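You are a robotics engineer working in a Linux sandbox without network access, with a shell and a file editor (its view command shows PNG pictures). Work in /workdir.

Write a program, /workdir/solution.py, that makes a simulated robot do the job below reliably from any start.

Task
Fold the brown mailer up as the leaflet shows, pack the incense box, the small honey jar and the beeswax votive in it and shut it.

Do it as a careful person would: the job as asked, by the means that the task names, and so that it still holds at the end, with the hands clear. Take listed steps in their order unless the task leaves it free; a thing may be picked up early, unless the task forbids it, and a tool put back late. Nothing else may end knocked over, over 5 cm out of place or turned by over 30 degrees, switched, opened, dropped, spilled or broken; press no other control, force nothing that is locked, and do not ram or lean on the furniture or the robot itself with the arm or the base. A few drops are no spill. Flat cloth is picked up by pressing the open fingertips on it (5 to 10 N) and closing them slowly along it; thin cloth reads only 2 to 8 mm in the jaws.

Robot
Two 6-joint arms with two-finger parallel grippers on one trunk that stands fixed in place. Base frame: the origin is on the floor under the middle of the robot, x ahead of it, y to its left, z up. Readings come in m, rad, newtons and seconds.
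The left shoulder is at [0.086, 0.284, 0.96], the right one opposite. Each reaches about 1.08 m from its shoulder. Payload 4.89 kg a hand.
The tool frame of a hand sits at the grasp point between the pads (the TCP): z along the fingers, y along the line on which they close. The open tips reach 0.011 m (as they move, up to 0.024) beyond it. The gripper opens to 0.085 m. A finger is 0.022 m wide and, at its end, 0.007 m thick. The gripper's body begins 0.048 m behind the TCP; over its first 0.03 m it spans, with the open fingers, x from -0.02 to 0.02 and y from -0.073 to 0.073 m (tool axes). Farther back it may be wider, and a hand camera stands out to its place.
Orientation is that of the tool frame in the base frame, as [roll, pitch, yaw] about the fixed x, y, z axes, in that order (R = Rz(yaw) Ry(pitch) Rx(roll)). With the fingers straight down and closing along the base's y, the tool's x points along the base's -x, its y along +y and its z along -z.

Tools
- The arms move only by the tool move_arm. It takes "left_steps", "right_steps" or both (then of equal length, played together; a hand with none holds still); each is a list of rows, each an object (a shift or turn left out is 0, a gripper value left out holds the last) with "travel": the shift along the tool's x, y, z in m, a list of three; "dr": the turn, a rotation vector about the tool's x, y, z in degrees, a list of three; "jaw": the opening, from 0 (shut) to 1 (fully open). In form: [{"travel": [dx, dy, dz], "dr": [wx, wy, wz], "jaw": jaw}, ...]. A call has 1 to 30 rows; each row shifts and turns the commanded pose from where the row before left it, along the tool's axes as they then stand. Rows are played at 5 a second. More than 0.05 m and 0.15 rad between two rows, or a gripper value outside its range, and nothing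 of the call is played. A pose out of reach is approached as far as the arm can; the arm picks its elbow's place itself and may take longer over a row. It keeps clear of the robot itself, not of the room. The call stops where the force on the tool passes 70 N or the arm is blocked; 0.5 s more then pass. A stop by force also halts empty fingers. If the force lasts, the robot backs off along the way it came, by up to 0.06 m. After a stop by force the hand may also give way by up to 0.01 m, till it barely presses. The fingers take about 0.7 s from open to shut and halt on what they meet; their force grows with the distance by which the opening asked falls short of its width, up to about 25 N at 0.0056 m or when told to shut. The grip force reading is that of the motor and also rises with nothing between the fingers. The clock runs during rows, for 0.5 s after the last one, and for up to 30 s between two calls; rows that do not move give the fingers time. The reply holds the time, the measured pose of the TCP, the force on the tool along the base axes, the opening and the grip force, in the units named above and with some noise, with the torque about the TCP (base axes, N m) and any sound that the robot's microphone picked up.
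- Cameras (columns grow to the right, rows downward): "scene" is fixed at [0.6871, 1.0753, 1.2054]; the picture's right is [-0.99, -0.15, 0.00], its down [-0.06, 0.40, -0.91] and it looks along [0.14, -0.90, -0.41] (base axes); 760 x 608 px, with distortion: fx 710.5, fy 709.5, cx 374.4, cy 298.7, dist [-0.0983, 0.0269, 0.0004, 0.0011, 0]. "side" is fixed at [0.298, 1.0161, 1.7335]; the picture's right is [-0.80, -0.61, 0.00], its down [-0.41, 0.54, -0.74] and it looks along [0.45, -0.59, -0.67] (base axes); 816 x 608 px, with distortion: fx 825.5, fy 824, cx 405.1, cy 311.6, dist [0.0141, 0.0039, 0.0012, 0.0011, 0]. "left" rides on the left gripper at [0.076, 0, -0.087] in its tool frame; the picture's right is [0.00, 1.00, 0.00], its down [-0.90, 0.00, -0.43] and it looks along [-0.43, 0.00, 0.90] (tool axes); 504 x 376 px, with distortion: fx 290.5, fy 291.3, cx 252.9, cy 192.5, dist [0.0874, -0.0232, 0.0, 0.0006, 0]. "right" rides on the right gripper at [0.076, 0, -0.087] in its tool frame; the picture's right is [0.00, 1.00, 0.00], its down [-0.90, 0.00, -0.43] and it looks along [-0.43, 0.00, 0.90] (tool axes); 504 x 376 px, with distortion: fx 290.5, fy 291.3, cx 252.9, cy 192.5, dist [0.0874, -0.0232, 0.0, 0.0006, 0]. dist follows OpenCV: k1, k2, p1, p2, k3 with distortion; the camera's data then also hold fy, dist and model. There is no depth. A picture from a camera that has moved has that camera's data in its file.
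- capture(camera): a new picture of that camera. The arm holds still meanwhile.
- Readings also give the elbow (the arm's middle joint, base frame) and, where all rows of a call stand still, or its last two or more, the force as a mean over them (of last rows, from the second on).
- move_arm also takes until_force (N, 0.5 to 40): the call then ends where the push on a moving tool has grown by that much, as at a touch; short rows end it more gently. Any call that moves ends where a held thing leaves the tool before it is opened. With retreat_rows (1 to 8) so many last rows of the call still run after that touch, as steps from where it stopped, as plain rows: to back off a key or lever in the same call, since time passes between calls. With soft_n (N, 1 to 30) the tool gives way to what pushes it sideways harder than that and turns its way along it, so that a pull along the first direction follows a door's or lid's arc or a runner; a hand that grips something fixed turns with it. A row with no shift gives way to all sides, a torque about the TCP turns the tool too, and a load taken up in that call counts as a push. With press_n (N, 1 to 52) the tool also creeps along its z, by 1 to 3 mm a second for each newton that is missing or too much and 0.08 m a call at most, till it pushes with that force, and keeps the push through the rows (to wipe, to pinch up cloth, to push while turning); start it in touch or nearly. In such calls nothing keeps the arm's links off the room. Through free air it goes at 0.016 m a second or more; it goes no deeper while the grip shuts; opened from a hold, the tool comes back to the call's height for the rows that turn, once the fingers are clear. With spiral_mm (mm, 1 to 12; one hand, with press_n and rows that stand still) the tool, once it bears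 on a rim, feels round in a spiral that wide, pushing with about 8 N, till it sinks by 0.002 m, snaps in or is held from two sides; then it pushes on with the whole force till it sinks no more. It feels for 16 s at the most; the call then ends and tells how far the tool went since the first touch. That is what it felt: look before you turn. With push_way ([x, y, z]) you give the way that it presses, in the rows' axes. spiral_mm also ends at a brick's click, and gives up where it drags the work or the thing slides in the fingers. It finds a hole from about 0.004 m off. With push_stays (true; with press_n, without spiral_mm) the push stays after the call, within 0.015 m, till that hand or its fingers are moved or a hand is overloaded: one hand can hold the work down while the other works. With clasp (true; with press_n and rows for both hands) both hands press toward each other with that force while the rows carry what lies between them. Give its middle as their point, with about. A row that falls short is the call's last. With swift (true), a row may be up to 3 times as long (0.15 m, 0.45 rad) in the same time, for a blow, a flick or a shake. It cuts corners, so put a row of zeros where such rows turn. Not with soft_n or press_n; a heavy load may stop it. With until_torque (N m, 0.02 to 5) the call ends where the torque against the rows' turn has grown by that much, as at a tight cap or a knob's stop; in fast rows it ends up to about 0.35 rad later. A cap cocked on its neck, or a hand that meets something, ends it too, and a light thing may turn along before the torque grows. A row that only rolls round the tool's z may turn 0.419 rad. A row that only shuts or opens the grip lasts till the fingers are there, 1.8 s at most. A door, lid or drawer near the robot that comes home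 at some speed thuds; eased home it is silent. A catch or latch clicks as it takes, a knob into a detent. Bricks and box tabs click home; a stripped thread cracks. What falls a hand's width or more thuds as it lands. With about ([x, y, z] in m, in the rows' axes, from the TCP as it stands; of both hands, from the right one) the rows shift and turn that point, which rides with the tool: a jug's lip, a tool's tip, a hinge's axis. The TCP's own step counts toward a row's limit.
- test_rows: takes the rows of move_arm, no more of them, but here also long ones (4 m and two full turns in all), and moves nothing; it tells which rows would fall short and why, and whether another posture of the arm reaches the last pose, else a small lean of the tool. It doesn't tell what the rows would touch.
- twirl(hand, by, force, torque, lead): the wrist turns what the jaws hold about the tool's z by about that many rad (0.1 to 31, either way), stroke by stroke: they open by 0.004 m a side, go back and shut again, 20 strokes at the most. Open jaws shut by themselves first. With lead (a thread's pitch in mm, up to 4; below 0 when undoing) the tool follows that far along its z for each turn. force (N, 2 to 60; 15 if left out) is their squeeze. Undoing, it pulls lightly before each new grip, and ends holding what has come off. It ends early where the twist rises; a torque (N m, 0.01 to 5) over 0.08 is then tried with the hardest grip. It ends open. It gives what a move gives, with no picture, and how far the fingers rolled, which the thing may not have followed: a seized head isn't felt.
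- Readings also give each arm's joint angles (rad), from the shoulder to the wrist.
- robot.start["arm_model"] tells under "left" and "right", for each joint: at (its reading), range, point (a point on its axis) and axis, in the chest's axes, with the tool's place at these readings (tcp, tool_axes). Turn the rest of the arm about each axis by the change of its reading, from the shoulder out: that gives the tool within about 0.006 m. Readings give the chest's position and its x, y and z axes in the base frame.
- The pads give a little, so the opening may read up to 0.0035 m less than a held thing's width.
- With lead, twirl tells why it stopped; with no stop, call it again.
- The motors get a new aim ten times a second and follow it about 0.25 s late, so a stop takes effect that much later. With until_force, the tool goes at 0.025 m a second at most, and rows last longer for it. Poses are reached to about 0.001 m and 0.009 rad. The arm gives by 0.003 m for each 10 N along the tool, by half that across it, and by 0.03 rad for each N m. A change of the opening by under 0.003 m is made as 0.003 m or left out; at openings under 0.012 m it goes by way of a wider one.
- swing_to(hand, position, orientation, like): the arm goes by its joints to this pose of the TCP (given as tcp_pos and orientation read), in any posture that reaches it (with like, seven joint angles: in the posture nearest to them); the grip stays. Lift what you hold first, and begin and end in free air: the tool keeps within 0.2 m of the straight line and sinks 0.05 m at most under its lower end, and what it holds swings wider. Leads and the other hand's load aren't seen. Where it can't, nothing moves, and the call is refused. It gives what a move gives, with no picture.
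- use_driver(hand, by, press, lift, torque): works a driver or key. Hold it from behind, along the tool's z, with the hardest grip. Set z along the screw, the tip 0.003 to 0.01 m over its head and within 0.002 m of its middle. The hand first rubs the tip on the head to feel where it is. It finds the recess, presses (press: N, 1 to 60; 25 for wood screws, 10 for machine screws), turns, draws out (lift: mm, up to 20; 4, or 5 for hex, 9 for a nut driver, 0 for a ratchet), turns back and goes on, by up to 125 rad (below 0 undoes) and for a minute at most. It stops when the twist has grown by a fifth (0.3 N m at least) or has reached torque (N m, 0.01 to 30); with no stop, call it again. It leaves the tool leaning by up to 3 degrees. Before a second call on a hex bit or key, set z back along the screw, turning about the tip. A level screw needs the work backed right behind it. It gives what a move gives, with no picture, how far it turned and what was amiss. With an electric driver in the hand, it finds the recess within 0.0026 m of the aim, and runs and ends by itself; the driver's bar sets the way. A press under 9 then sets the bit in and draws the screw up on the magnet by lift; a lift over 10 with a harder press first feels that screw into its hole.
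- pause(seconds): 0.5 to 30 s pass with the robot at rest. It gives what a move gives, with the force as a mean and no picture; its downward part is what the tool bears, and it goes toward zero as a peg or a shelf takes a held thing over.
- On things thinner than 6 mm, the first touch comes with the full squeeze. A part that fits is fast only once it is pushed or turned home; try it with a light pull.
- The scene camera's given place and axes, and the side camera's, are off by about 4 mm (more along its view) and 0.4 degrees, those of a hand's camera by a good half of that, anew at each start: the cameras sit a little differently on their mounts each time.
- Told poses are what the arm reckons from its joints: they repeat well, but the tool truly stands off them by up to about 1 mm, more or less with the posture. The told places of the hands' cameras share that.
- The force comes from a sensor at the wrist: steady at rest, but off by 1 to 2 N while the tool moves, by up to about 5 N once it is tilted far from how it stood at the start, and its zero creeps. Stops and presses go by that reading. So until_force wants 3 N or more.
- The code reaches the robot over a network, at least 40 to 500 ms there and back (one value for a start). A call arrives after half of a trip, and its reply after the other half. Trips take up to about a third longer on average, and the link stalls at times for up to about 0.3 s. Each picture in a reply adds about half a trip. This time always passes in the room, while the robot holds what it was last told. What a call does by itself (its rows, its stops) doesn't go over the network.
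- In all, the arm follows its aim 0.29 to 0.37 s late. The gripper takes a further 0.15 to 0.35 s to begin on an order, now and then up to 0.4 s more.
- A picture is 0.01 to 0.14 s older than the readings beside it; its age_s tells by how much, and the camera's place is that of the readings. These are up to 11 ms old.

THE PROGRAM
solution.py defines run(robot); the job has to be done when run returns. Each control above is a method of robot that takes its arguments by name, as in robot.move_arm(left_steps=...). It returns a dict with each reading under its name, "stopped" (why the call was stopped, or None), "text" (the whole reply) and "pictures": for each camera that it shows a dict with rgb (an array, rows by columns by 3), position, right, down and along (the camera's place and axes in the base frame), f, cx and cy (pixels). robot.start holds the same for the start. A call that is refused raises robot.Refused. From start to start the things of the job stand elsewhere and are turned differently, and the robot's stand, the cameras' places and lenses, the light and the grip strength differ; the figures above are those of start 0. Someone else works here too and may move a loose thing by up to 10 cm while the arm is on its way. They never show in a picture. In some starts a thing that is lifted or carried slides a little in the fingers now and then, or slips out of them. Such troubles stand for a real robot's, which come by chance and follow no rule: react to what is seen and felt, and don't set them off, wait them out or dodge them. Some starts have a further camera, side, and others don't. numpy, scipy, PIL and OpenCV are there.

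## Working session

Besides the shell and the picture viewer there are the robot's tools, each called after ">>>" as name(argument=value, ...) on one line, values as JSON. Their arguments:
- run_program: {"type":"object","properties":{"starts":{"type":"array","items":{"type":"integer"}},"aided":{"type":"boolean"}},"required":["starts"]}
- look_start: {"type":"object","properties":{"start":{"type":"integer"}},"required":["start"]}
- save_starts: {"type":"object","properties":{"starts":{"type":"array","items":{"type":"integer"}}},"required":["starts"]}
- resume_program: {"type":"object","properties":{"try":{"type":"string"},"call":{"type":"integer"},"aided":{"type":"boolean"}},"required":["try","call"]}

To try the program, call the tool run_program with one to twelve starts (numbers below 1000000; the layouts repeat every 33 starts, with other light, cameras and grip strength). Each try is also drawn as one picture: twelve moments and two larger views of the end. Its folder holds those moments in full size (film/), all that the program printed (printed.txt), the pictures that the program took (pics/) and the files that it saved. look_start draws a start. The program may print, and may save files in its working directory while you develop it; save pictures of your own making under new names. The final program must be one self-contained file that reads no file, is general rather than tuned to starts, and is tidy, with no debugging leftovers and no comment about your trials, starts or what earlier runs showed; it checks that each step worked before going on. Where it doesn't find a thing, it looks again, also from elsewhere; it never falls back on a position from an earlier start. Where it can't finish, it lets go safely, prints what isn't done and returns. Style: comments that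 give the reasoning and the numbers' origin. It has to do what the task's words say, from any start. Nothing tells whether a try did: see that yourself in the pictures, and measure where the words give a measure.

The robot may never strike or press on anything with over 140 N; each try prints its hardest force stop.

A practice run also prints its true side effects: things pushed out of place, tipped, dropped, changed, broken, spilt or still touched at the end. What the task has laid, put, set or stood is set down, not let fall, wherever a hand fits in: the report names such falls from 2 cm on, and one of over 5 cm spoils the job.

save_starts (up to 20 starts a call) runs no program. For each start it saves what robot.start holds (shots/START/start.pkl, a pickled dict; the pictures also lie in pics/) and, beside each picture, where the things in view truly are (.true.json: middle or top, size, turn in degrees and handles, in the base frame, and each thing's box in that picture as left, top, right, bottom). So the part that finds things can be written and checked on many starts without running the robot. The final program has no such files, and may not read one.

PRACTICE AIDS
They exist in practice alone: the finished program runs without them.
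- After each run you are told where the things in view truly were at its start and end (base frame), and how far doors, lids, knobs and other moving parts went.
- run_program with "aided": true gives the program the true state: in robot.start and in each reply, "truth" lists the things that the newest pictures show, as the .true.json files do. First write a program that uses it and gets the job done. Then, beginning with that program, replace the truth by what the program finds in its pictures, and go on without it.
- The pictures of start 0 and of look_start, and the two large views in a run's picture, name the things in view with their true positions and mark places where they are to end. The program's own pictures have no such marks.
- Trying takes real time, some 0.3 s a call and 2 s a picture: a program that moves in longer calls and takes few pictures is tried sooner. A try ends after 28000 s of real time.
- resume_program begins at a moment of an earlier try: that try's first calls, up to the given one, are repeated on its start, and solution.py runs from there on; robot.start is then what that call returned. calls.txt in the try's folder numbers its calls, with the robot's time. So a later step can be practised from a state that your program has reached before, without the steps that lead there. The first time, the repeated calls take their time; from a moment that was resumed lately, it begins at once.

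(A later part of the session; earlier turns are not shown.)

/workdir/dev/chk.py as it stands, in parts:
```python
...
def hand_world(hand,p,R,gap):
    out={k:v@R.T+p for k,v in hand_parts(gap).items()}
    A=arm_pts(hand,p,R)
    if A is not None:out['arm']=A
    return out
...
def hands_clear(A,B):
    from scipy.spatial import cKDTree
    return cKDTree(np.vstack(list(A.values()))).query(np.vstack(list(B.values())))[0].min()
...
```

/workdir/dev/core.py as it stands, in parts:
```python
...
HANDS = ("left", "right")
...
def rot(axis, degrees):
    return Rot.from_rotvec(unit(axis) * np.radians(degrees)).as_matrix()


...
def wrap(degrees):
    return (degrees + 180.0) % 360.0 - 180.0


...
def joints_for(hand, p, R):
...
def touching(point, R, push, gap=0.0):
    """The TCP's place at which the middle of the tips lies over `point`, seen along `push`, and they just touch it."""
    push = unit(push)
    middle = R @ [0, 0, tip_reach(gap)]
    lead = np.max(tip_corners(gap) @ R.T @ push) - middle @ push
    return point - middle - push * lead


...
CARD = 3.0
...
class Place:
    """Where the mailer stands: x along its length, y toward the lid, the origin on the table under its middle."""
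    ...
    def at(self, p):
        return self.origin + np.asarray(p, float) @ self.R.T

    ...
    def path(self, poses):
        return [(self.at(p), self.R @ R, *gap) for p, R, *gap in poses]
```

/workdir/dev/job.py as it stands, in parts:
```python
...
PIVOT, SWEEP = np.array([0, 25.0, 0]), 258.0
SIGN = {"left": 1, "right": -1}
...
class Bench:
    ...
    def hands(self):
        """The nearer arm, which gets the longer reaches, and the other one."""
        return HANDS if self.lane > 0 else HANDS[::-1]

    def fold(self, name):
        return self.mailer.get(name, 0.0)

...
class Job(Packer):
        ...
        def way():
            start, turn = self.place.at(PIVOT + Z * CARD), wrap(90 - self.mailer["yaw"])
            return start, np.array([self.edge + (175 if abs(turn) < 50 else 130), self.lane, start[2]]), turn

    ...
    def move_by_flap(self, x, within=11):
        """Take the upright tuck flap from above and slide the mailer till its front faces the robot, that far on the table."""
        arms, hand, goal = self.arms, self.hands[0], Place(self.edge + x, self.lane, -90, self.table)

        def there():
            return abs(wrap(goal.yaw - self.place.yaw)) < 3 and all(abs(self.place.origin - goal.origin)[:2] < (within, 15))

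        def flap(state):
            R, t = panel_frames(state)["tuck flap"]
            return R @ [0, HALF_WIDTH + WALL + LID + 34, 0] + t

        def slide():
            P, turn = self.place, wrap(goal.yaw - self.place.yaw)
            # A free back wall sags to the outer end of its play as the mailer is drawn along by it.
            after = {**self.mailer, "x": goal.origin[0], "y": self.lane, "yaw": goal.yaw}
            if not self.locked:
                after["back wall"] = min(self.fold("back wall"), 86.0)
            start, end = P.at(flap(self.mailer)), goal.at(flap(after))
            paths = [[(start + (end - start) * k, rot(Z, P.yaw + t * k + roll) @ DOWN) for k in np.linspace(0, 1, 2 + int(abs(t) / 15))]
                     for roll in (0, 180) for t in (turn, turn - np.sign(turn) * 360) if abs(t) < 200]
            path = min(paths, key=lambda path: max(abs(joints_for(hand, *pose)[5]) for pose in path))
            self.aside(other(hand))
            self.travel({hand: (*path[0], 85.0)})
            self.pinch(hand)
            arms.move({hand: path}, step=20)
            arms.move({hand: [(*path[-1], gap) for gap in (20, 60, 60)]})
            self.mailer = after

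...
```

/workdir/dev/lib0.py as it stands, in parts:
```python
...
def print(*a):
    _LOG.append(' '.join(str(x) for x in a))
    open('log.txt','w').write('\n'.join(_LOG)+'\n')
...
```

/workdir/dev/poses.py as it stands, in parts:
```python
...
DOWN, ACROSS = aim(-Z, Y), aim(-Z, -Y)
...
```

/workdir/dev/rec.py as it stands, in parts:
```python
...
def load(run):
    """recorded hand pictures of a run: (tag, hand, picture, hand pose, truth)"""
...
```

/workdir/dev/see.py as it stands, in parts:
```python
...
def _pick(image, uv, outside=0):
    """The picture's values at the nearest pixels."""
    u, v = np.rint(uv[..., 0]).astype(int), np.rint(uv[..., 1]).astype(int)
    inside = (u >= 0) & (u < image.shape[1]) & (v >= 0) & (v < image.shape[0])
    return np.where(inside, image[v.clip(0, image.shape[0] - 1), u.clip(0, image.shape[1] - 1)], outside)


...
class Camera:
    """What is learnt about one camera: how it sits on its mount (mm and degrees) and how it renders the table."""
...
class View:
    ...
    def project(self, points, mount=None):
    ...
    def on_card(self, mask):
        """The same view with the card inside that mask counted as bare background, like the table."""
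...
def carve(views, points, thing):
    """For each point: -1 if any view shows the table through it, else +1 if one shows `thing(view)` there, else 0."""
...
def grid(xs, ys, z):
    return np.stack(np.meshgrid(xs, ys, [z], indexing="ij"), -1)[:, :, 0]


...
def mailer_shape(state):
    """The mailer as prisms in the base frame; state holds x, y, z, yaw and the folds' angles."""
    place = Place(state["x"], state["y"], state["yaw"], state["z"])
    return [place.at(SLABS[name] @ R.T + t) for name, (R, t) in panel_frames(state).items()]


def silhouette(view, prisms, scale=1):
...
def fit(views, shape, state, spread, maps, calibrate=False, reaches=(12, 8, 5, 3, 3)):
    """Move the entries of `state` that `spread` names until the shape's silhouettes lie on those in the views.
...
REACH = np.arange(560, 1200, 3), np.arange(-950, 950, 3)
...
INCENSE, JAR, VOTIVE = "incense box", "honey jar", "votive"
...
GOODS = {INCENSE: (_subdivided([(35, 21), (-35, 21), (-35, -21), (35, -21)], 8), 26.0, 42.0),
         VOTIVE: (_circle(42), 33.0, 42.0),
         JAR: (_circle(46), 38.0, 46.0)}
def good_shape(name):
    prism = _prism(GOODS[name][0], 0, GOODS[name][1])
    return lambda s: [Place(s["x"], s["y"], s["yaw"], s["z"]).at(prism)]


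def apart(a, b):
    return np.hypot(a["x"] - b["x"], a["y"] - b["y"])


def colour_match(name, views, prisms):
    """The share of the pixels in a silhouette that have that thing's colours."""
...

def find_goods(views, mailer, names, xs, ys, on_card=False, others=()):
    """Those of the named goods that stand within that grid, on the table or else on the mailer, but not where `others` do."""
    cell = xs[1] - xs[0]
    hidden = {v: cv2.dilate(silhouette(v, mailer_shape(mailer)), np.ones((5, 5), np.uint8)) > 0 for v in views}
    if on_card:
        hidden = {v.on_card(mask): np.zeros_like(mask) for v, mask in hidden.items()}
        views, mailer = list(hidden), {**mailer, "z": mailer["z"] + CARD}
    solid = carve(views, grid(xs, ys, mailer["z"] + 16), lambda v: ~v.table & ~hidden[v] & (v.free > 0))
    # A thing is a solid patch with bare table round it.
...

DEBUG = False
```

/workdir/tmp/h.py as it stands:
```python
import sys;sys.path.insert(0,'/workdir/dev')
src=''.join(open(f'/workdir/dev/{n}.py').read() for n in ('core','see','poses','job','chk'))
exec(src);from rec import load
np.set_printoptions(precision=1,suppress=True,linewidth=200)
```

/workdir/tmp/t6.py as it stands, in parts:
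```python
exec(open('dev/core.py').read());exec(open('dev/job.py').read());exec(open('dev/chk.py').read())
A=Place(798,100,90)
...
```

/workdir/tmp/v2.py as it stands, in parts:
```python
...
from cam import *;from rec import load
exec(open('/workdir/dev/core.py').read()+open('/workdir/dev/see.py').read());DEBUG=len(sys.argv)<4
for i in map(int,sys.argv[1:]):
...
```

View /workdir/tmp/a.png

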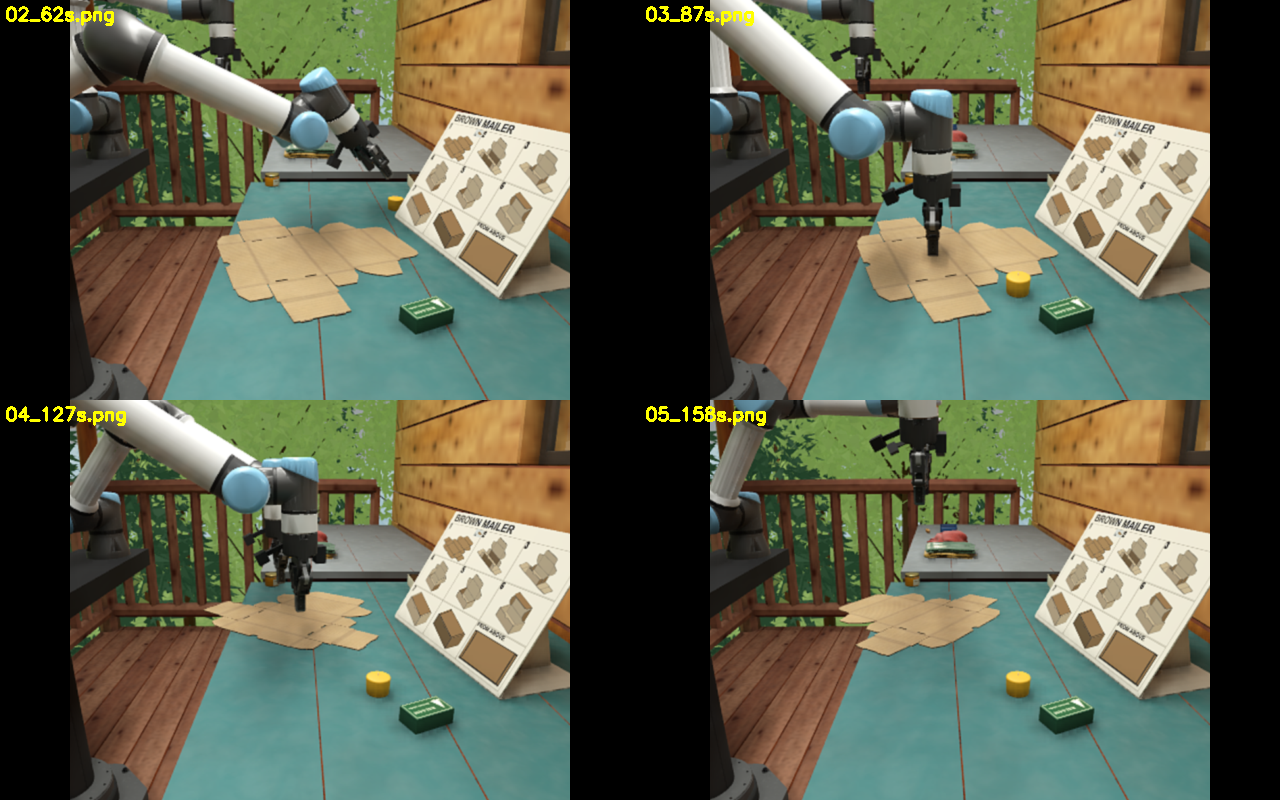

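```bash
cd /workdir && cat > tmp/t28.py <<'E'
exec(open('/workdir/tmp/h.py').read())
for (x,y,yaw,lane) in((714,-146,-74,-100),(714,146,-100,100),(714,100,-100,100),(714,-100,-74,-100)):
    P=Place(x,y,yaw);start=P.at(PIVOT+Z*3);turn=wrap(90-yaw);to=np.array([597+130,lane,743.]);stroke=np.clip(turn*1.25,-70,70);out=[]
    for k in np.linspace(0,1,16):
        m,R=start+(to-start)*k,rot(Z,stroke*(k-.5))
        W={h:hand_world(h,touching(m+R@Y*SIGN[h]*120,R@DOWN,-Z),R@DOWN,0) for h in HANDS}
        out.append(round(hands_clear(*W.values())))
    print(x,y,yaw,stroke,out,[np.round(joints_for(h,touching(m+R@Y*SIGN[h]*120,R@DOWN,-Z),R@DOWN),2) for h in HANDS])
E
python3 tmp/t28.py; grep -n "lay\|look" runs/041_start27/log.txt | head -12 | cut -c1-150
```

```text
714 -146 -74 70.0 [110, 110, 110, 110, 110, 110, 110, 110, 110, 110, 110, 110, 110, 110, 110, 110] [array([0.4, 0.8, 1.4, 2.2, 1.6, 1. ]), array([ 0.1,  0.9,  1.3,  2.2,  1.6, -0.5])]
714 146 -100 -70.0 [110, 110, 110, 110, 110, 110, 110, 110, 110, 110, 110, 110, 110, 110, 110, 110] [array([ 0.1,  0.9,  1.3,  2.2,  1.6, -0.5]), array([0.4, 0.8, 1.4, 2.2, 1.6, 1. ])]
714 100 -100 -70.0 [110, 110, 110, 110, 110, 110, 110, 110, 110, 110, 110, 110, 110, 110, 110, 110] [array([ 0.1,  0.9,  1.3,  2.2,  1.6, -0.5]), array([0.4, 0.8, 1.4, 2.2, 1.6, 1. ])]
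714 -100 -74 70.0 [110, 110, 110, 110, 110, 110, 110, 110, 110, 110, 110, 110, 110, 110, 110, 110] [array([0.4, 0.8, 1.4, 2.2, 1.6, 1. ]), array([ 0.1,  0.9,  1.3,  2.2,  1.6, -0.5])]
6:close look at honey jar #12 t=17  hon err[1.1 0.8] tilt 0
11:close look at votive #24 t=38  vot err[ 2.6 -0.1] tilt 0
14:=== lay #32
17:look #42 t=70 (710,-133,-76) err(-1.0,1.4,-0.0) 
21:look #61 t=98 (717,-131,-21) err(0.6,0.6,0.1) 
25:look #71 t=112 (730,-131,19) err(0.5,1.2,0.5) 
28:look #82 t=128 (748,-114,69) err(0.1,0.9,0.4) 
31:look #93 t=142 (790,-103,89) err(-0.3,1.7,0.6) 
34:look #104 t=154 (795,-101,90) err(0.2,1.3,-0.1) 
40:look #128 t=206 (797,-100,90) err(1.0,0.8,0.4) back=95/94 Lbe=-39/-39 Rbe=-40/-39
47:look #141 t=231 (613,-99,-90) err(1.3,0.3,0.4) back=87/85
52:look #160 t=269 (615,-99,-89) err(1.2,1.2,0.2) front=94/92 Lfe=-40/-38 Rfe=-40/-38
```

```bash
cd /workdir && python3 - <<'E'
s=open('dev/job.py').read()
s=s.replace('''        arms, hand, goal = self.arms, self.hands[0], Place(self.edge + x, self.lane, -90, self.table)
''','''        arms, hand, goal = self.arms, self.hands[0], Place(self.edge + x, self.lane, -90, self.table)
        misses = []
''')
s=s.replace('''            # A free back wall sags to the outer end of its play as the mailer is drawn along by it.
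''','''            # The creases give before the base follows, so what is missing near the goal is added to the flap's way.
            if np.linalg.norm(goal.origin - P.origin) < 30:
                misses.append(goal.origin - P.origin)
''')
s=s.replace('''after["back wall"] = min(self.fold("back wall"), 86.0)''','''after["back wall"] = 88.0''')
s=s.replace('''goal.at(flap(after))''','''goal.at(flap(after)) + sum(misses)''')
open('dev/job.py','w').write(s)
E
grep -E "retry|STOP|CLOSE" -v runs/043_start50/log.txt | sed -n '/=== side1/,$p' | cut -c1-190
```

```text
=== side1 #188
pressed #193 t=368  | r F[-2  0 17] e[1 0 8] g0.0
side over #195 t=376 Lbe=90 Lfe=90 Linner=10 Louter=90 Ltop=88 | l F[1 0 1] e[-1 -1  0] g0.0 | r F[ 1  0 17] e[1 0 8] g0.0
rolled #199 t=387 Lbe=89 Lfe=89 Linner=67 Louter=89 Ltop=92 | l F[ 0 -2  0] e[-1 -1  0] g27.5 | r F[ 1  0 18] e[1 0 8] g0.0
pinched #200 t=388 Lbe=90 Lfe=90 Linner=109 Louter=90 Ltop=71 | l F[1 2 1] e[0 1 0] g9.6
down 6 #201 t=390 Lbe=90 Lfe=90 Linner=104 Louter=90 Ltop=76 | l F[-4  2 23] e[ 0  1 10] g9.6
   text: 391.1 ['heard: click, click']
down 10 #202 t=391 back=87 Lbe=90 Lfe=90 Linner=98 Louter=90 Ltop=83 | l F[-5  3 29] e[ 0  0 12] g9.6
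look #210 t=400 (631,100,-92) err(0.7,0.7,-0.5) back=90/88 Lfe=90/89 Lbe=90/89 Louter=90/90 Ltop=90/83 Linner=90/96
=== side2 #210
pinch #214 t=411  | l F[1 0 1] e[ 0  1 -1] g9.6
side over #217 t=420 Rfe=90 Rinner=10 Router=90 Rtop=87 | l F[0 1 4] e[0 1 1] g9.6 | r F[1 1 0] e[0 0 0] g0.0
rolled #221 t=431 Rbe=90 Rfe=90 Rinner=60 Router=90 Rtop=99 | l F[1 0 3] e[0 0 1] g9.1 | r F[ 0  1 -1] e[0 0 0] g25.9
pinched #222 t=433 Rbe=90 Rfe=90 Rinner=107 Router=90 Rtop=73 | r F[-2  0  4] e[0 0 2] g9.6
down 6 #223 t=434 Rbe=90 Rfe=90 Rinner=106 Router=90 Rtop=74 | r F[-6 -2 22] e[ 0  0 11] g9.6
   text: 435.3 ['heard: click, click']
down 10 #224 t=435 Rbe=90 Rfe=90 Rinner=100 Router=90 Rtop=81 | r F[-8 -4 29] e[ 0  0 15] g9.6
look #233 t=446 (630,100,-93) err(0.2,1.3,-0.5) Ltop=90/83 Linner=90/96 Rfe=90/90 Rbe=90/90 Router=90/90 Rtop=90/81 Rinner=90/98
=== pack #233
pinch #236 t=456  | l F[ 0 -1  1] e[0 0 0] g2.9
look #242 t=465 (694,101,-90) err(-2.6,1.5,-0.2) Ltop=90/83 Linner=90/96 Rtop=90/81 Rinner=90/98
close look at incense box 0.79 #246 t=473 box off(3,-2,0) tilt 0  inc err[-0.7  1.3] tilt 0
gripped incense box #249 t=479 box off(3,-2,0) tilt 0  | r F[ 0  0 -1] e[-1  0  0] g41.3
pack incense box Grasp(hand='right', toward=-180.0, lean=10.0, width=42.0, gap=70.0) #249 t=479 box off(3,-2,0) tilt 0 
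set incense box 0.2 #252 t=490 box off(3,-1,0) tilt 0  | r F[0 0 0] e[0 0 0] g41.3
pushed #256 t=499 box off(3,-5,0) tilt 0  inc in[59.  3. 16.] yaw -91 tilt 0 | r F[-1  0 -1] e[ 0 -1  1] g0.0
look #261 t=505 (695,97,-90) err(-2.2,1.0,-0.1) Ltop=90/83 Linner=90/96 Rtop=90/81 Rinner=90/98
refound incense box 0.86 #261 t=505  inc err[-1.   0.5] tilt 0
close look at votive 0.63 #265 t=514  vot err[-0.9  0.3] tilt 0
gripped votive #268 t=521  | l F[0 0 1] e[ 0 -1  0] g40.8
pack votive Grasp(hand='left', toward=-170.0, lean=10.0, width=42.0, gap=70.0) #268 t=521 
set votive -0.2 #271 t=532  | l F[0 0 0] e[0 0 0] g40.8
look #277 t=540 (695,97,-90) err(-2.0,1.0,-0.2) Ltop=90/83 Linner=90/96 Rtop=90/81 Rinner=90/98
refound votive 0.65 #277 t=540  vot err[-0.8  0.5] tilt 0 vot in[ 0. 18. 20.] yaw 64 tilt 0
park honey jar Grasp(hand='left', toward=-180.0, lean=30, width=46.0, gap=74.0) at [981.  390.  740.3] #285 t=549 
close look at honey jar 0.66 #289 t=558  hon err[-4.7  0.2] tilt 0
gripped honey jar #292 t=565  | l F[1 0 0] e[ 1 -1  1] g46.1
set honey jar 0.7 #295 t=570  | l F[2 1 1] e[0 0 0] g46.1
close look at honey jar 0.69 #301 t=579  hon err[-2.5 -0.1] tilt 0
gripped honey jar #304 t=586  | l F[0 0 0] e[ 0 -1  0] g45.1
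pack honey jar Grasp(hand='left', toward=-170.0, lean=10.0, width=46.0, gap=74.0) #304 t=586 
set honey jar -0.1 #307 t=598  | l F[0 0 0] e[0 0 0] g45.1
look #313 t=606 (695,97,-90) err(-2.1,1.1,-0.2) Ltop=90/83 Linner=90/96 Rtop=90/81 Rinner=90/98
refound honey jar 0.39 #313 t=606  hon err[-1.4  1.7] tilt 0 hon in[-50.  -9.  22.] yaw 123 tilt 0
=== left wing #313
pinch #317 t=620  | r F[ 1 -1  0] e[1 0 0] g2.9
wing over #319 t=628 Lwing=165 | l F[0 1 0] e[-1  0  0] g0.0 | r F[ 1 -2  0] e[1 0 0] g2.9
look #326 t=641 (694,98,-90) err(-2.0,0.9,-0.2) Lwing=90/87 Ltop=90/83 Linner=90/96 Rtop=90/81 Rinner=90/98
=== right wing #326
pinch #330 t=653  | l F[0 0 1] e[0 1 1] g3.2
wing over #332 t=661 Rwing=168 | l F[1 1 0] e[0 0 1] g3.2 | r F[-1  2 -3] e[-1 -1  1] g0.0
look #339 t=675 (692,98,-90) err(-1.9,0.5,-0.5) Ltop=90/83 Linner=90/96 Rwing=91/88 Rtop=90/81 Rinner=90/98
=== flap #339
pressed #345 t=688  | r F[-2  1 19] e[ 1  1 11] g72.8
pinch #348 t=695  | l F[0 0 2] e[0 0 1] g2.9
flap bent #349 t=700 box off(3,-1,-1) tilt 0 back=84 lid=-22 flap=110 | l F[5 2 7] e[-1  0  3] g2.9 | r F[-1  1 18] e[ 0  1 11] g72.3
look #357 t=713 (693,98,-91) err(-2.0,0.7,0.4) lid=-4/-5 flap=58/58 Ltop=90/83 Linner=90/96 Rtop=90/81 Rinner=90/98
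=== shut #357
pressed #363 t=726  | r F[-2  2 20] e[ 1  0 11] g73.3
wings in #365 t=732 lid=37 | l F[ 1 -1  3] e[0 1 1] g72.8 | r F[-2  2 20] e[ 1  0 11] g73.3
astride #366 t=736 lid=48 flap=118 | l F[ 0 -1  4] e[-2  0  2] g31.2 | r F[-1  2 20] e[ 1  0 11] g72.8
flap in #367 t=738 lid=64 flap=117 | l F[0 2 4] e[-3  0  1] g31.2 | r F[-1  2 20] e[ 1  0 11] g72.8
home #368 t=741 lid=91 flap=88 | l F[ 0  1 12] e[-2  1  4] g51.2 | r F[ 0  1 20] e[ 1  0 11] g72.8
look #374 t=749 (693,98,-91) err(-1.9,1.0,0.4) lid=79/91 flap=95/88 Ltop=90/83 Linner=90/96 Rtop=90/81 Rinner=90/98
=== END
```

View /workdir/runs/043_start50/film.png

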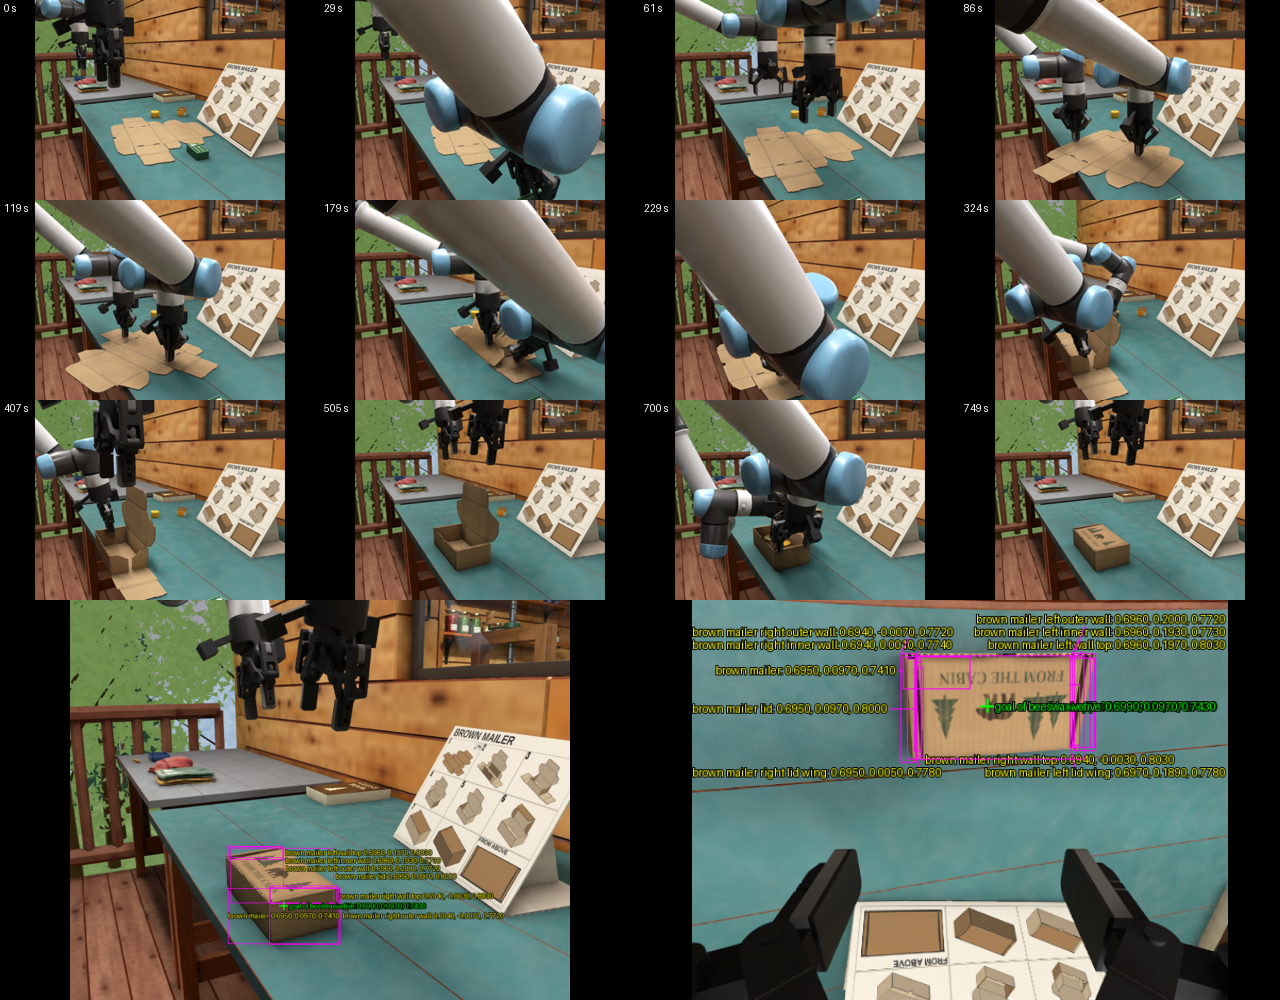

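```bash
cd /workdir && for s in 1 27 39 50 6; do grep -E "^look" runs/043_start$s/log.txt | tail -1 | cut -c1-120; grep -E "^(flap bent|astride|flap in|home|wings in)" runs/043_start$s/log.txt | cut -c1-110; done; grep -h "refound honey" runs/043*/log.txt | cut -c1-60
```

```text
look #339 t=713 (696,97,-90) err(-1.4,1.1,0.1) lid=80/92 flap=95/88 Ltop=90/83 Linner=90/96 Rtop=90/82 Rinner=90/97
flap bent #314 t=665 back=84 lid=-22 flap=110 | l F[ 0 -2  5] e[ 0 -1  3] g2.8 | r F[-1 -1 20] e[ 1  0 11] g73
wings in #330 t=697 lid=37 | l F[2 0 3] e[0 0 1] g72.9 | r F[-2 -1 21] e[ 1  0 11] g73.6
astride #331 t=701 lid=48 flap=118 | l F[-2  0  5] e[-2  0  3] g30.8 | r F[-2 -2 20] e[ 1  0 11] g73.1
flap in #332 t=702 lid=64 flap=118 | l F[-1  0  4] e[-2  0  2] g31.3 | r F[-2 -1 20] e[ 1  0 11] g73.1
home #333 t=706 lid=92 flap=88 | l F[ 0  2 10] e[-1  0  5] g50.8 | r F[-2 -2 20] e[ 1  0 11] g73.1
look #361 t=727 (694,-105,-89) err(-0.5,1.3,0.5) lid=79/91 flap=95/88 Ltop=90/82 Linner=90/98 Rtop=90/81 Rinner=90/98
flap bent #336 t=682 box off(2,-2,0) tilt 0 back=84 lid=-21 flap=109 | l F[ 0  1 18] e[ 2 -1 11] g72.8 | r F[-
wings in #352 t=712 lid=37 | l F[-1  0 20] e[ 0  0 11] g73.1 | r F[2 0 3] e[0 0 1] g72.4
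astride #353 t=716 lid=47 flap=119 | l F[-2  1 20] e[ 0  0 11] g73.1 | r F[-4 -1  5] e[-2  0  2] g31.3
flap in #354 t=717 lid=62 flap=121 | l F[-2  0 20] e[ 0  0 11] g73.1 | r F[-3  0  3] e[-2  0  2] g31.6
home #355 t=720 lid=92 flap=88 | l F[-2  0 20] e[ 0  0 11] g73.1 | r F[-2 -2 10] e[-1  0  5] g51.3
look #303 t=695 (694,97,-90) err(-2.6,1.0,-0.1) lid=79/91 flap=95/88 Ltop=90/83 Linner=90/97 Rtop=90/82 Rinner=90/97
flap bent #278 t=644 box off(3,-1,-0) tilt 0 back=84 lid=-21 flap=109 | l F[-4  2  0] e[-1  0  4] g2.7 | r F[-
wings in #294 t=678 lid=36 | l F[ 3 -1  3] e[1 0 1] g74.0 | r F[-1  0 23] e[ 1  0 11] g72.7
astride #295 t=682 lid=48 flap=118 | l F[-5  1  4] e[-1  0  2] g30.7 | r F[-1  0 23] e[ 1  0 11] g72.7
flap in #296 t=683 box off(2,-1,0) tilt 0 lid=64 flap=118 | l F[-5  2  1] e[-1  0  2] g31.2 | r F[-1  0 23] e[
home #297 t=687 box off(2,-1,0) tilt 0 lid=92 flap=88 | l F[-2  3 10] e[0 0 4] g51.2 | r F[-1  0 23] e[ 1  0 1
look #374 t=749 (693,98,-91) err(-1.9,1.0,0.4) lid=79/91 flap=95/88 Ltop=90/83 Linner=90/96 Rtop=90/81 Rinner=90/98
flap bent #349 t=700 box off(3,-1,-1) tilt 0 back=84 lid=-22 flap=110 | l F[5 2 7] e[-1  0  3] g2.9 | r F[-1  
wings in #365 t=732 lid=37 | l F[ 1 -1  3] e[0 1 1] g72.8 | r F[-2  2 20] e[ 1  0 11] g73.3
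astride #366 t=736 lid=48 flap=118 | l F[ 0 -1  4] e[-2  0  2] g31.2 | r F[-1  2 20] e[ 1  0 11] g72.8
flap in #367 t=738 lid=64 flap=117 | l F[0 2 4] e[-3  0  1] g31.2 | r F[-1  2 20] e[ 1  0 11] g72.8
home #368 t=741 lid=91 flap=88 | l F[ 0  1 12] e[-2  1  4] g51.2 | r F[ 0  1 20] e[ 1  0 11] g72.8
look #308 t=659 (697,98,-90) err(-1.3,0.7,-0.1) lid=79/92 flap=95/88 Ltop=90/81 Linner=90/98 Rtop=90/81 Rinner=90/98
flap bent #283 t=612 back=84 lid=-22 flap=110 | l F[ 0 -2  5] e[-2 -1  3] g2.7 | r F[-2  1 21] e[ 1  0 11] g72
wings in #299 t=643 lid=36 | l F[1 1 2] e[0 0 2] g73.7 | r F[-2  1 22] e[ 1  0 11] g72.6
astride #300 t=647 lid=48 flap=117 | l F[-4 -1  4] e[-2  0  2] g30.8 | r F[-2  0 22] e[ 1  0 11] g72.6
flap in #301 t=648 lid=64 flap=117 | l F[-2 -2  1] e[-2  0  2] g31.2 | r F[-2  1 22] e[ 1  0 11] g72.6
home #302 t=652 lid=92 flap=88 | l F[0 2 8] e[-1  0  5] g50.5 | r F[-2  0 22] e[ 1  0 11] g72.6
refound honey jar 0.48 #278 t=571  hon err[-0.2  1.8] tilt 0
refound honey jar 0.47 #300 t=592  hon err[0.5 2.1] tilt 0 h
refound honey jar 0.57 #242 t=545  hon err[-1.8  2.5] tilt 0
refound honey jar 0.39 #313 t=606  hon err[-1.4  1.7] tilt 0
refound honey jar 0.55 #247 t=520  hon err[-0.6  2.3] tilt 0
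```

```bash
cd /workdir && for s in 52 29 14 39 1; do echo "== $s"; sed -n '1,/=== lay/p' runs/043_start$s/log.txt | cut -c1-170 | grep -v ===; done; grep -h "^park\|^slide" runs/043_start{39,6,1,27}/log.txt | cut -c1-150 | tail -12
```

```text
== 52
found 0.77 #8 t=9 (743,197,-103) err(3.2,-1.2,-0.5) z=743.2 edge=600 [0. 0. 0. 0. 0. 0.] [0. 0. 0. 0. 0. 0.] inc err[-4.   0.6] tilt 0 vot err[ 4.2 -0.8] tilt 0
park incense box Grasp(hand='right', toward=np.float64(-165.05167177303548), lean=30, width=42.0, gap=70.0) at [ 955.  -180.   743.2] #8 t=9 box off(-3,1,0) tilt 0 
close look at incense box 0.79 #12 t=19 box off(-3,1,0) tilt 0  inc err[-3.9  0.9] tilt 0
gripped incense box #15 t=25 box off(-3,1,0) tilt 0  | r F[0 0 0] e[0 0 1] g41.2
set incense box 0.5 #18 t=31 box off(-3,1,0) tilt 0  | r F[1 0 0] e[0 0 0] g41.2
== 29
found 0.90 #8 t=9 (727,152,-87) err(-0.8,1.9,-0.4) z=741.9 edge=597 [0. 0. 0. 0. 0. 0.] [0. 0. 0. 0. 0. 0.]
park votive Grasp(hand='left', toward=-170.0, lean=10, width=42.0, gap=70.0) at [817.  420.  741.9] #8 t=9 
close look at votive 0.65 #12 t=20  vot err[-3.1  2.1] tilt 0
gripped votive #15 t=27  | l F[0 0 0] e[0 0 0] g34.6
park votive Grasp(hand='left', toward=-170.0, lean=10, width=42.0, gap=70.0) at [817.  420.  741.9] #17 t=31 
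close look at votive 0.69 #21 t=36  vot err[-0.4  1.8] tilt 0
park incense box Grasp(hand='right', toward=np.float64(-125.90017901512107), lean=10, width=42.0, gap=70.0) at [ 832.  -225.   741.9] #21 t=36 
close look at incense box 0.85 #25 t=45  inc err[-0.7  0.8] tilt 0
gripped incense box #28 t=52  | r F[0 1 0] e[0 1 1] g41.0
set incense box 0.7 #31 t=59  | r F[ 0  1 -1] e[0 0 0] g41.0
== 14
found 0.92 #8 t=10 (785,330,150) err(0.4,-1.5,-0.0) z=740.1 edge=598 [0. 0. 0. 0. 0. 0.] [0. 0. 0. 0. 0. 0.]
park incense box Grasp(hand='right', toward=np.float64(-138.66540912251946), lean=10, width=42.0, gap=70.0) at [ 683.  -240.   740.1] #8 t=10 
close look at incense box 0.90 #12 t=20  inc err[ 0.7 -0.9] tilt 0
gripped incense box #15 t=27  | r F[0 1 1] e[-1  1  0] g41.3
set incense box 0.2 #18 t=34  | r F[-1  0  1] e[0 0 0] g41.3
== 39
found 0.82 #8 t=9 (835,289,105) err(-1.6,0.4,0.4) z=742.7 edge=596 [0. 0. 0. 0. 0. 0.] [0. 0. 0. 0. 0. 0.]
park incense box Grasp(hand='right', toward=np.float64(-126.07111171784142), lean=30, width=70.0, gap=85.0) at [ 951.  -180.   742.7] #8 t=9 
close look at incense box 0.50 #12 t=21  inc err[-1.7  0.7] tilt 0
gripped incense box #15 t=29  | r F[ 0 -1  3] e[0 1 1] g68.8
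set incense box 0.9 #18 t=35  | r F[1 0 2] e[0 0 0] g68.8
== 1
found 0.82 #8 t=9 (717,200,-97) err(-1.8,-0.5,0.3) z=741.8 edge=596 [0. 0. 0. 0. 0. 0.] [0. 0. 0. 0. 0. 0.] inc err[ 2.5 -3.1] tilt 0
park incense box Grasp(hand='right', toward=np.float64(177.32511242062066), lean=30, width=70.0, gap=85.0) at [ 951.  -180.   741.8] #8 t=9 
close look at incense box 0.97 #12 t=18  inc err[-0.9 -2. ] tilt 0
gripped incense box #15 t=25  | r F[ 0 -1  1] e[0 0 1] g68.8
set incense box 1.3 #18 t=32  | r F[ 2 -2  1] e[0 0 0] g68.8
park incense box Grasp(hand='right', toward=np.float64(-126.07111171784142), lean=30, width=70.0, gap=85.0) at [ 951.  -180.   742.7] #8 t=9 
park incense box Grasp(hand='right', toward=np.float64(-126.12222263266095), lean=30, width=70.0, gap=85.0) at [ 954.  -180.   741.6] #8 t=8 
park incense box Grasp(hand='right', toward=np.float64(177.32511242062066), lean=30, width=70.0, gap=85.0) at [ 951.  -180.   741.8] #8 t=9 
park honey jar Grasp(hand='left', toward=160.0, lean=10, width=46.0, gap=74.0) at [667. 210. 739.] #8 t=9 
park votive Grasp(hand='left', toward=160.0, lean=30, width=42.0, gap=70.0) at [907. 180. 739.] #20 t=34 
park votive Grasp(hand='left', toward=160.0, lean=30, width=42.0, gap=70.0) at [907. 180. 739.] #29 t=48 
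park votive Grasp(hand='right', toward=-160.0, lean=38, width=42.0, gap=70.0) at [ 892. -480.  739.] #33 t=52 
```

```bash
cd /workdir && cp dev/job.py dev/job_043.py && cp dev/see.py dev/see_043.py && python3 - <<'E'
s=open('dev/see.py').read()
a=s.index('def find_goods('); b=s.index('DEBUG = False')
s=s[:a]+'''def _patches(views, hidden, xs, ys, z):
    """Places on that grid that all views show as solid, with bare background round them, the best first."""
    cell = xs[1] - xs[0]
    solid = carve(views, grid(xs, ys, z + 16), lambda v: ~v.table & ~hidden[v] & (v.free > 0))
    radius = np.linalg.norm(grid(*[np.arange(-(62 // cell), 62 // cell + 1) * cell] * 2, 0), axis=2)
    disc, ring = radius < 19, (radius > 42) & (radius < 62)
    inner, outer, middle = (cv2.filter2D(solid, -1, k / k.sum()) for k in (disc, ring, np.exp(-(radius / 22) ** 2)))
    score = np.where(inner > 0.6, inner - outer + 0.3 * middle / max(middle.max(), 0.1), 0)
    for _ in range(10):
        i, j = np.unravel_index(score.argmax(), score.shape)
        if score[i, j] < 1.0:
            return
        score[np.hypot(*np.meshgrid(xs - xs[i], ys - ys[j], indexing="ij")) < 40] = 0
        yield {"x": xs[i], "y": ys[j], "z": z}


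def _guesses(views, hidden, patch):
    """(merit, name, state) for each of the goods that the patch may be: how well outline and colours agree."""
    for name in GOODS:
        shape, spread = good_shape(name), {"x": 10, "y": 10, **({"yaw": 30} if name == INCENSE else {})}
        for yaw in (0, 45, 90, 135) if name == INCENSE else (0,):
            state = {**patch, "yaw": yaw}
            if colour_match(name, views, shape(state)) > 0.3:
                state, agree, share = fit(views, shape, state, spread, lambda v: (v.strange, ~hidden[v]), reaches=(12, 9, 6, 4, 3))
                yield share * colour_match(name, views, shape(state)) * (agree > 20), name, state


def find_goods(views, mailer, known=None, xs=REACH[0], ys=REACH[1]):
    """The goods that stand within that grid, on the table or on the mailer; a known one's spot isn't given to another."""
    card = {v: cv2.dilate(silhouette(v, mailer_shape(mailer)), np.ones((5, 5), np.uint8)) > 0 for v in views}
    guesses = [g for patch in _patches(views, card, xs, ys, mailer["z"]) for g in _guesses(views, card, patch) if g[0] > 0.3]
    # Against the brown card the amber jar shows only part of its outline, so less agreement has to do there.
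    nothing = {v.on_card(mask): np.zeros_like(mask) for v, mask in card.items()}
    for patch in _patches(list(nothing), nothing, xs, ys, mailer["z"] + CARD):
        if all(_pick(mask, v.project(np.array([patch[k] for k in "xyz"])), True) for v, mask in card.items()):
            guesses += [g for g in _guesses(list(nothing), nothing, patch) if g[0] > 0.2]
    found = {}
    for merit, name, state in sorted(guesses, key=lambda g: -g[0]):
        others = [*found.values(), *(s for n, s in (known or {}).items() if n != name)]
        if name not in found and all(apart(state, s) > 25 for s in others):
            found[name] = {**state, "merit": merit}
    return found


'''+s[b:]
open('dev/see.py','w').write(s)
E
cat > tmp/t29.py <<'E'
exec(open('/workdir/tmp/t21.py').read().split("if __name__")[0])
import glob,os
def allviews(run):
    rec=load(run);cams={h:Camera() for h in HANDS}
    for r in rec[:2]:View(r[2],cams[r[1]],r[3])
    def V(r):
        c=Camera();c.table_colour=cams[r[1]].table_colour;c.mount=r[6];return View(r[2],c,r[3])
    i=0
    while i<len(rec):
        g=[rec[i]]
        if i+1<len(rec) and rec[i+1][0]==rec[i][0]+1:g.append(rec[i+1])
        i+=len(g);nxt=rec[min(i,len(rec)-1)]
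        yield g[0][0],[V(r) for r in g],g[-1][4],(nxt[5] if len(g)==2 else g[0][5])
if __name__=='__main__':
  for d in sorted(glob.glob('/workdir/runs/'+sys.argv[1]+'*')):
    run=os.path.basename(d);stat={};t0=time.time();cnt=0
    for n,views,T,M in allviews(d):
        if 'x' not in M or n<9 or 'right lid wing' in M:continue
        m=T['brown mailer'];M=dict(M,x=m['centre'][0]*1000,y=m['centre'][1]*1000,yaw=m['yaw'])
        tr={h:dict(x=u["centre"][0]*1000,y=u["centre"][1]*1000) for h in GOODS for k,u in T.items() if h in k}
        F=find_goods(views,M);cnt+=1
        for g,f in F.items():
            e=apart(f,tr[g]);key=(g[:3],len(views),'tray' if f['z']>M['z']+1 else '')
            if e>7:print('  ',run,n,'FALSE',key,round(e),f"{f['merit']:.2f}",[h[:3] for h in tr if apart(f,tr[h])<10],round(f['x']),round(f['y']))
            else:stat.setdefault(key,[]).append((e,f['merit']))
    print(run,f'{(time.time()-t0)/cnt:.1f}s',' '.join(f"{k[0]}{k[1]}{k[2]}:n{len(v)} e{max(v)[0]:.1f} m{min(x[1] for x in v):.2f}" for k,v in sorted(stat.items())))
E
python3 tmp/t29.py 043
```

```text
   043_start1 34 FALSE ('vot', 2, '') 184 0.46 ['hon'] 904 405
   043_start1 38 FALSE ('inc', 2, '') 13 0.31 [] 950 -166
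043_start1 0.4s hon1:n1 e0.3 m0.81 hon2:n16 e6.0 m0.57 hon2tray:n2 e1.8 m0.45 inc1:n2 e3.1 m0.90 inc2:n14 e3.0 m0.96 inc2tray:n4 e2.3 m0.75 vot1:n1 e1.2 m0.59 vot2tray:n3 e1.0 m0.59
043_start14 0.4s inc1:n1 e1.1 m0.90 inc2:n11 e4.2 m0.89 vot2:n1 e1.8 m0.74
   043_start27 62 FALSE ('vot', 2, '') 9 0.64 ['vot'] 884 -473
043_start27 0.4s hon1:n2 e1.7 m0.65 hon2:n16 e3.1 m0.41 hon2tray:n2 e2.4 m0.44 inc1:n1 e2.4 m0.93 inc2:n14 e4.1 m0.92 inc2tray:n4 e1.7 m0.85 vot1:n6 e5.4 m0.58 vot2:n15 e2.7 m0.64 vot2tray:n3 e0.9 m0.61
043_start29 0.4s hon1:n2 e2.8 m0.63 hon2:n9 e1.5 m0.86 inc1:n1 e1.1 m0.85 inc2:n13 e1.6 m0.82 vot1:n2 e2.5 m0.57 vot2:n13 e6.7 m0.37
   043_start39 38 FALSE ('inc', 2, '') 16 0.46 [] 961 -166
043_start39 0.4s hon1:n1 e1.1 m0.66 hon2:n13 e6.1 m0.56 hon2tray:n2 e3.0 m0.55 inc1:n2 e1.8 m0.50 inc2:n11 e4.3 m0.51 inc2tray:n4 e2.4 m0.80 vot1:n1 e1.4 m0.59 vot2tray:n3 e1.3 m0.59
   043_start50 38 FALSE ('inc', 2, '') 7 0.74 ['inc'] 713 -233
   043_start50 280 FALSE ('hon', 2, '') 582 0.50 [] 573 57
043_start50 0.4s hon1:n3 e0.9 m0.53 hon2:n1 e1.7 m0.78 hon2tray:n2 e2.2 m0.39 inc1:n2 e1.8 m0.52 inc2:n15 e3.7 m0.74 inc2tray:n5 e2.1 m0.78 vot1:n1 e1.0 m0.62 vot2:n16 e2.4 m0.43 vot2tray:n4 e1.1 m0.57
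   043_start52 33 FALSE ('hon', 2, '') 798 0.45 [] 578 -264
   043_start52 41 FALSE ('vot', 2, '') 7 0.74 ['vot'] 834 472
043_start52 0.5s hon2:n13 e3.7 m0.45 inc1:n1 e4.0 m0.80 inc2:n14 e6.8 m0.60 vot2:n14 e3.4 m0.45
   043_start6 38 FALSE ('inc', 2, '') 20 0.53 [] 975 -181
043_start6 0.4s hon1:n1 e0.4 m0.66 hon2:n13 e3.9 m0.58 hon2tray:n2 e2.3 m0.55 inc1:n2 e3.4 m0.75 inc2:n11 e4.3 m0.69 inc2tray:n4 e1.6 m0.71 vot1:n1 e1.2 m0.57 vot2tray:n3 e0.7 m0.64
```

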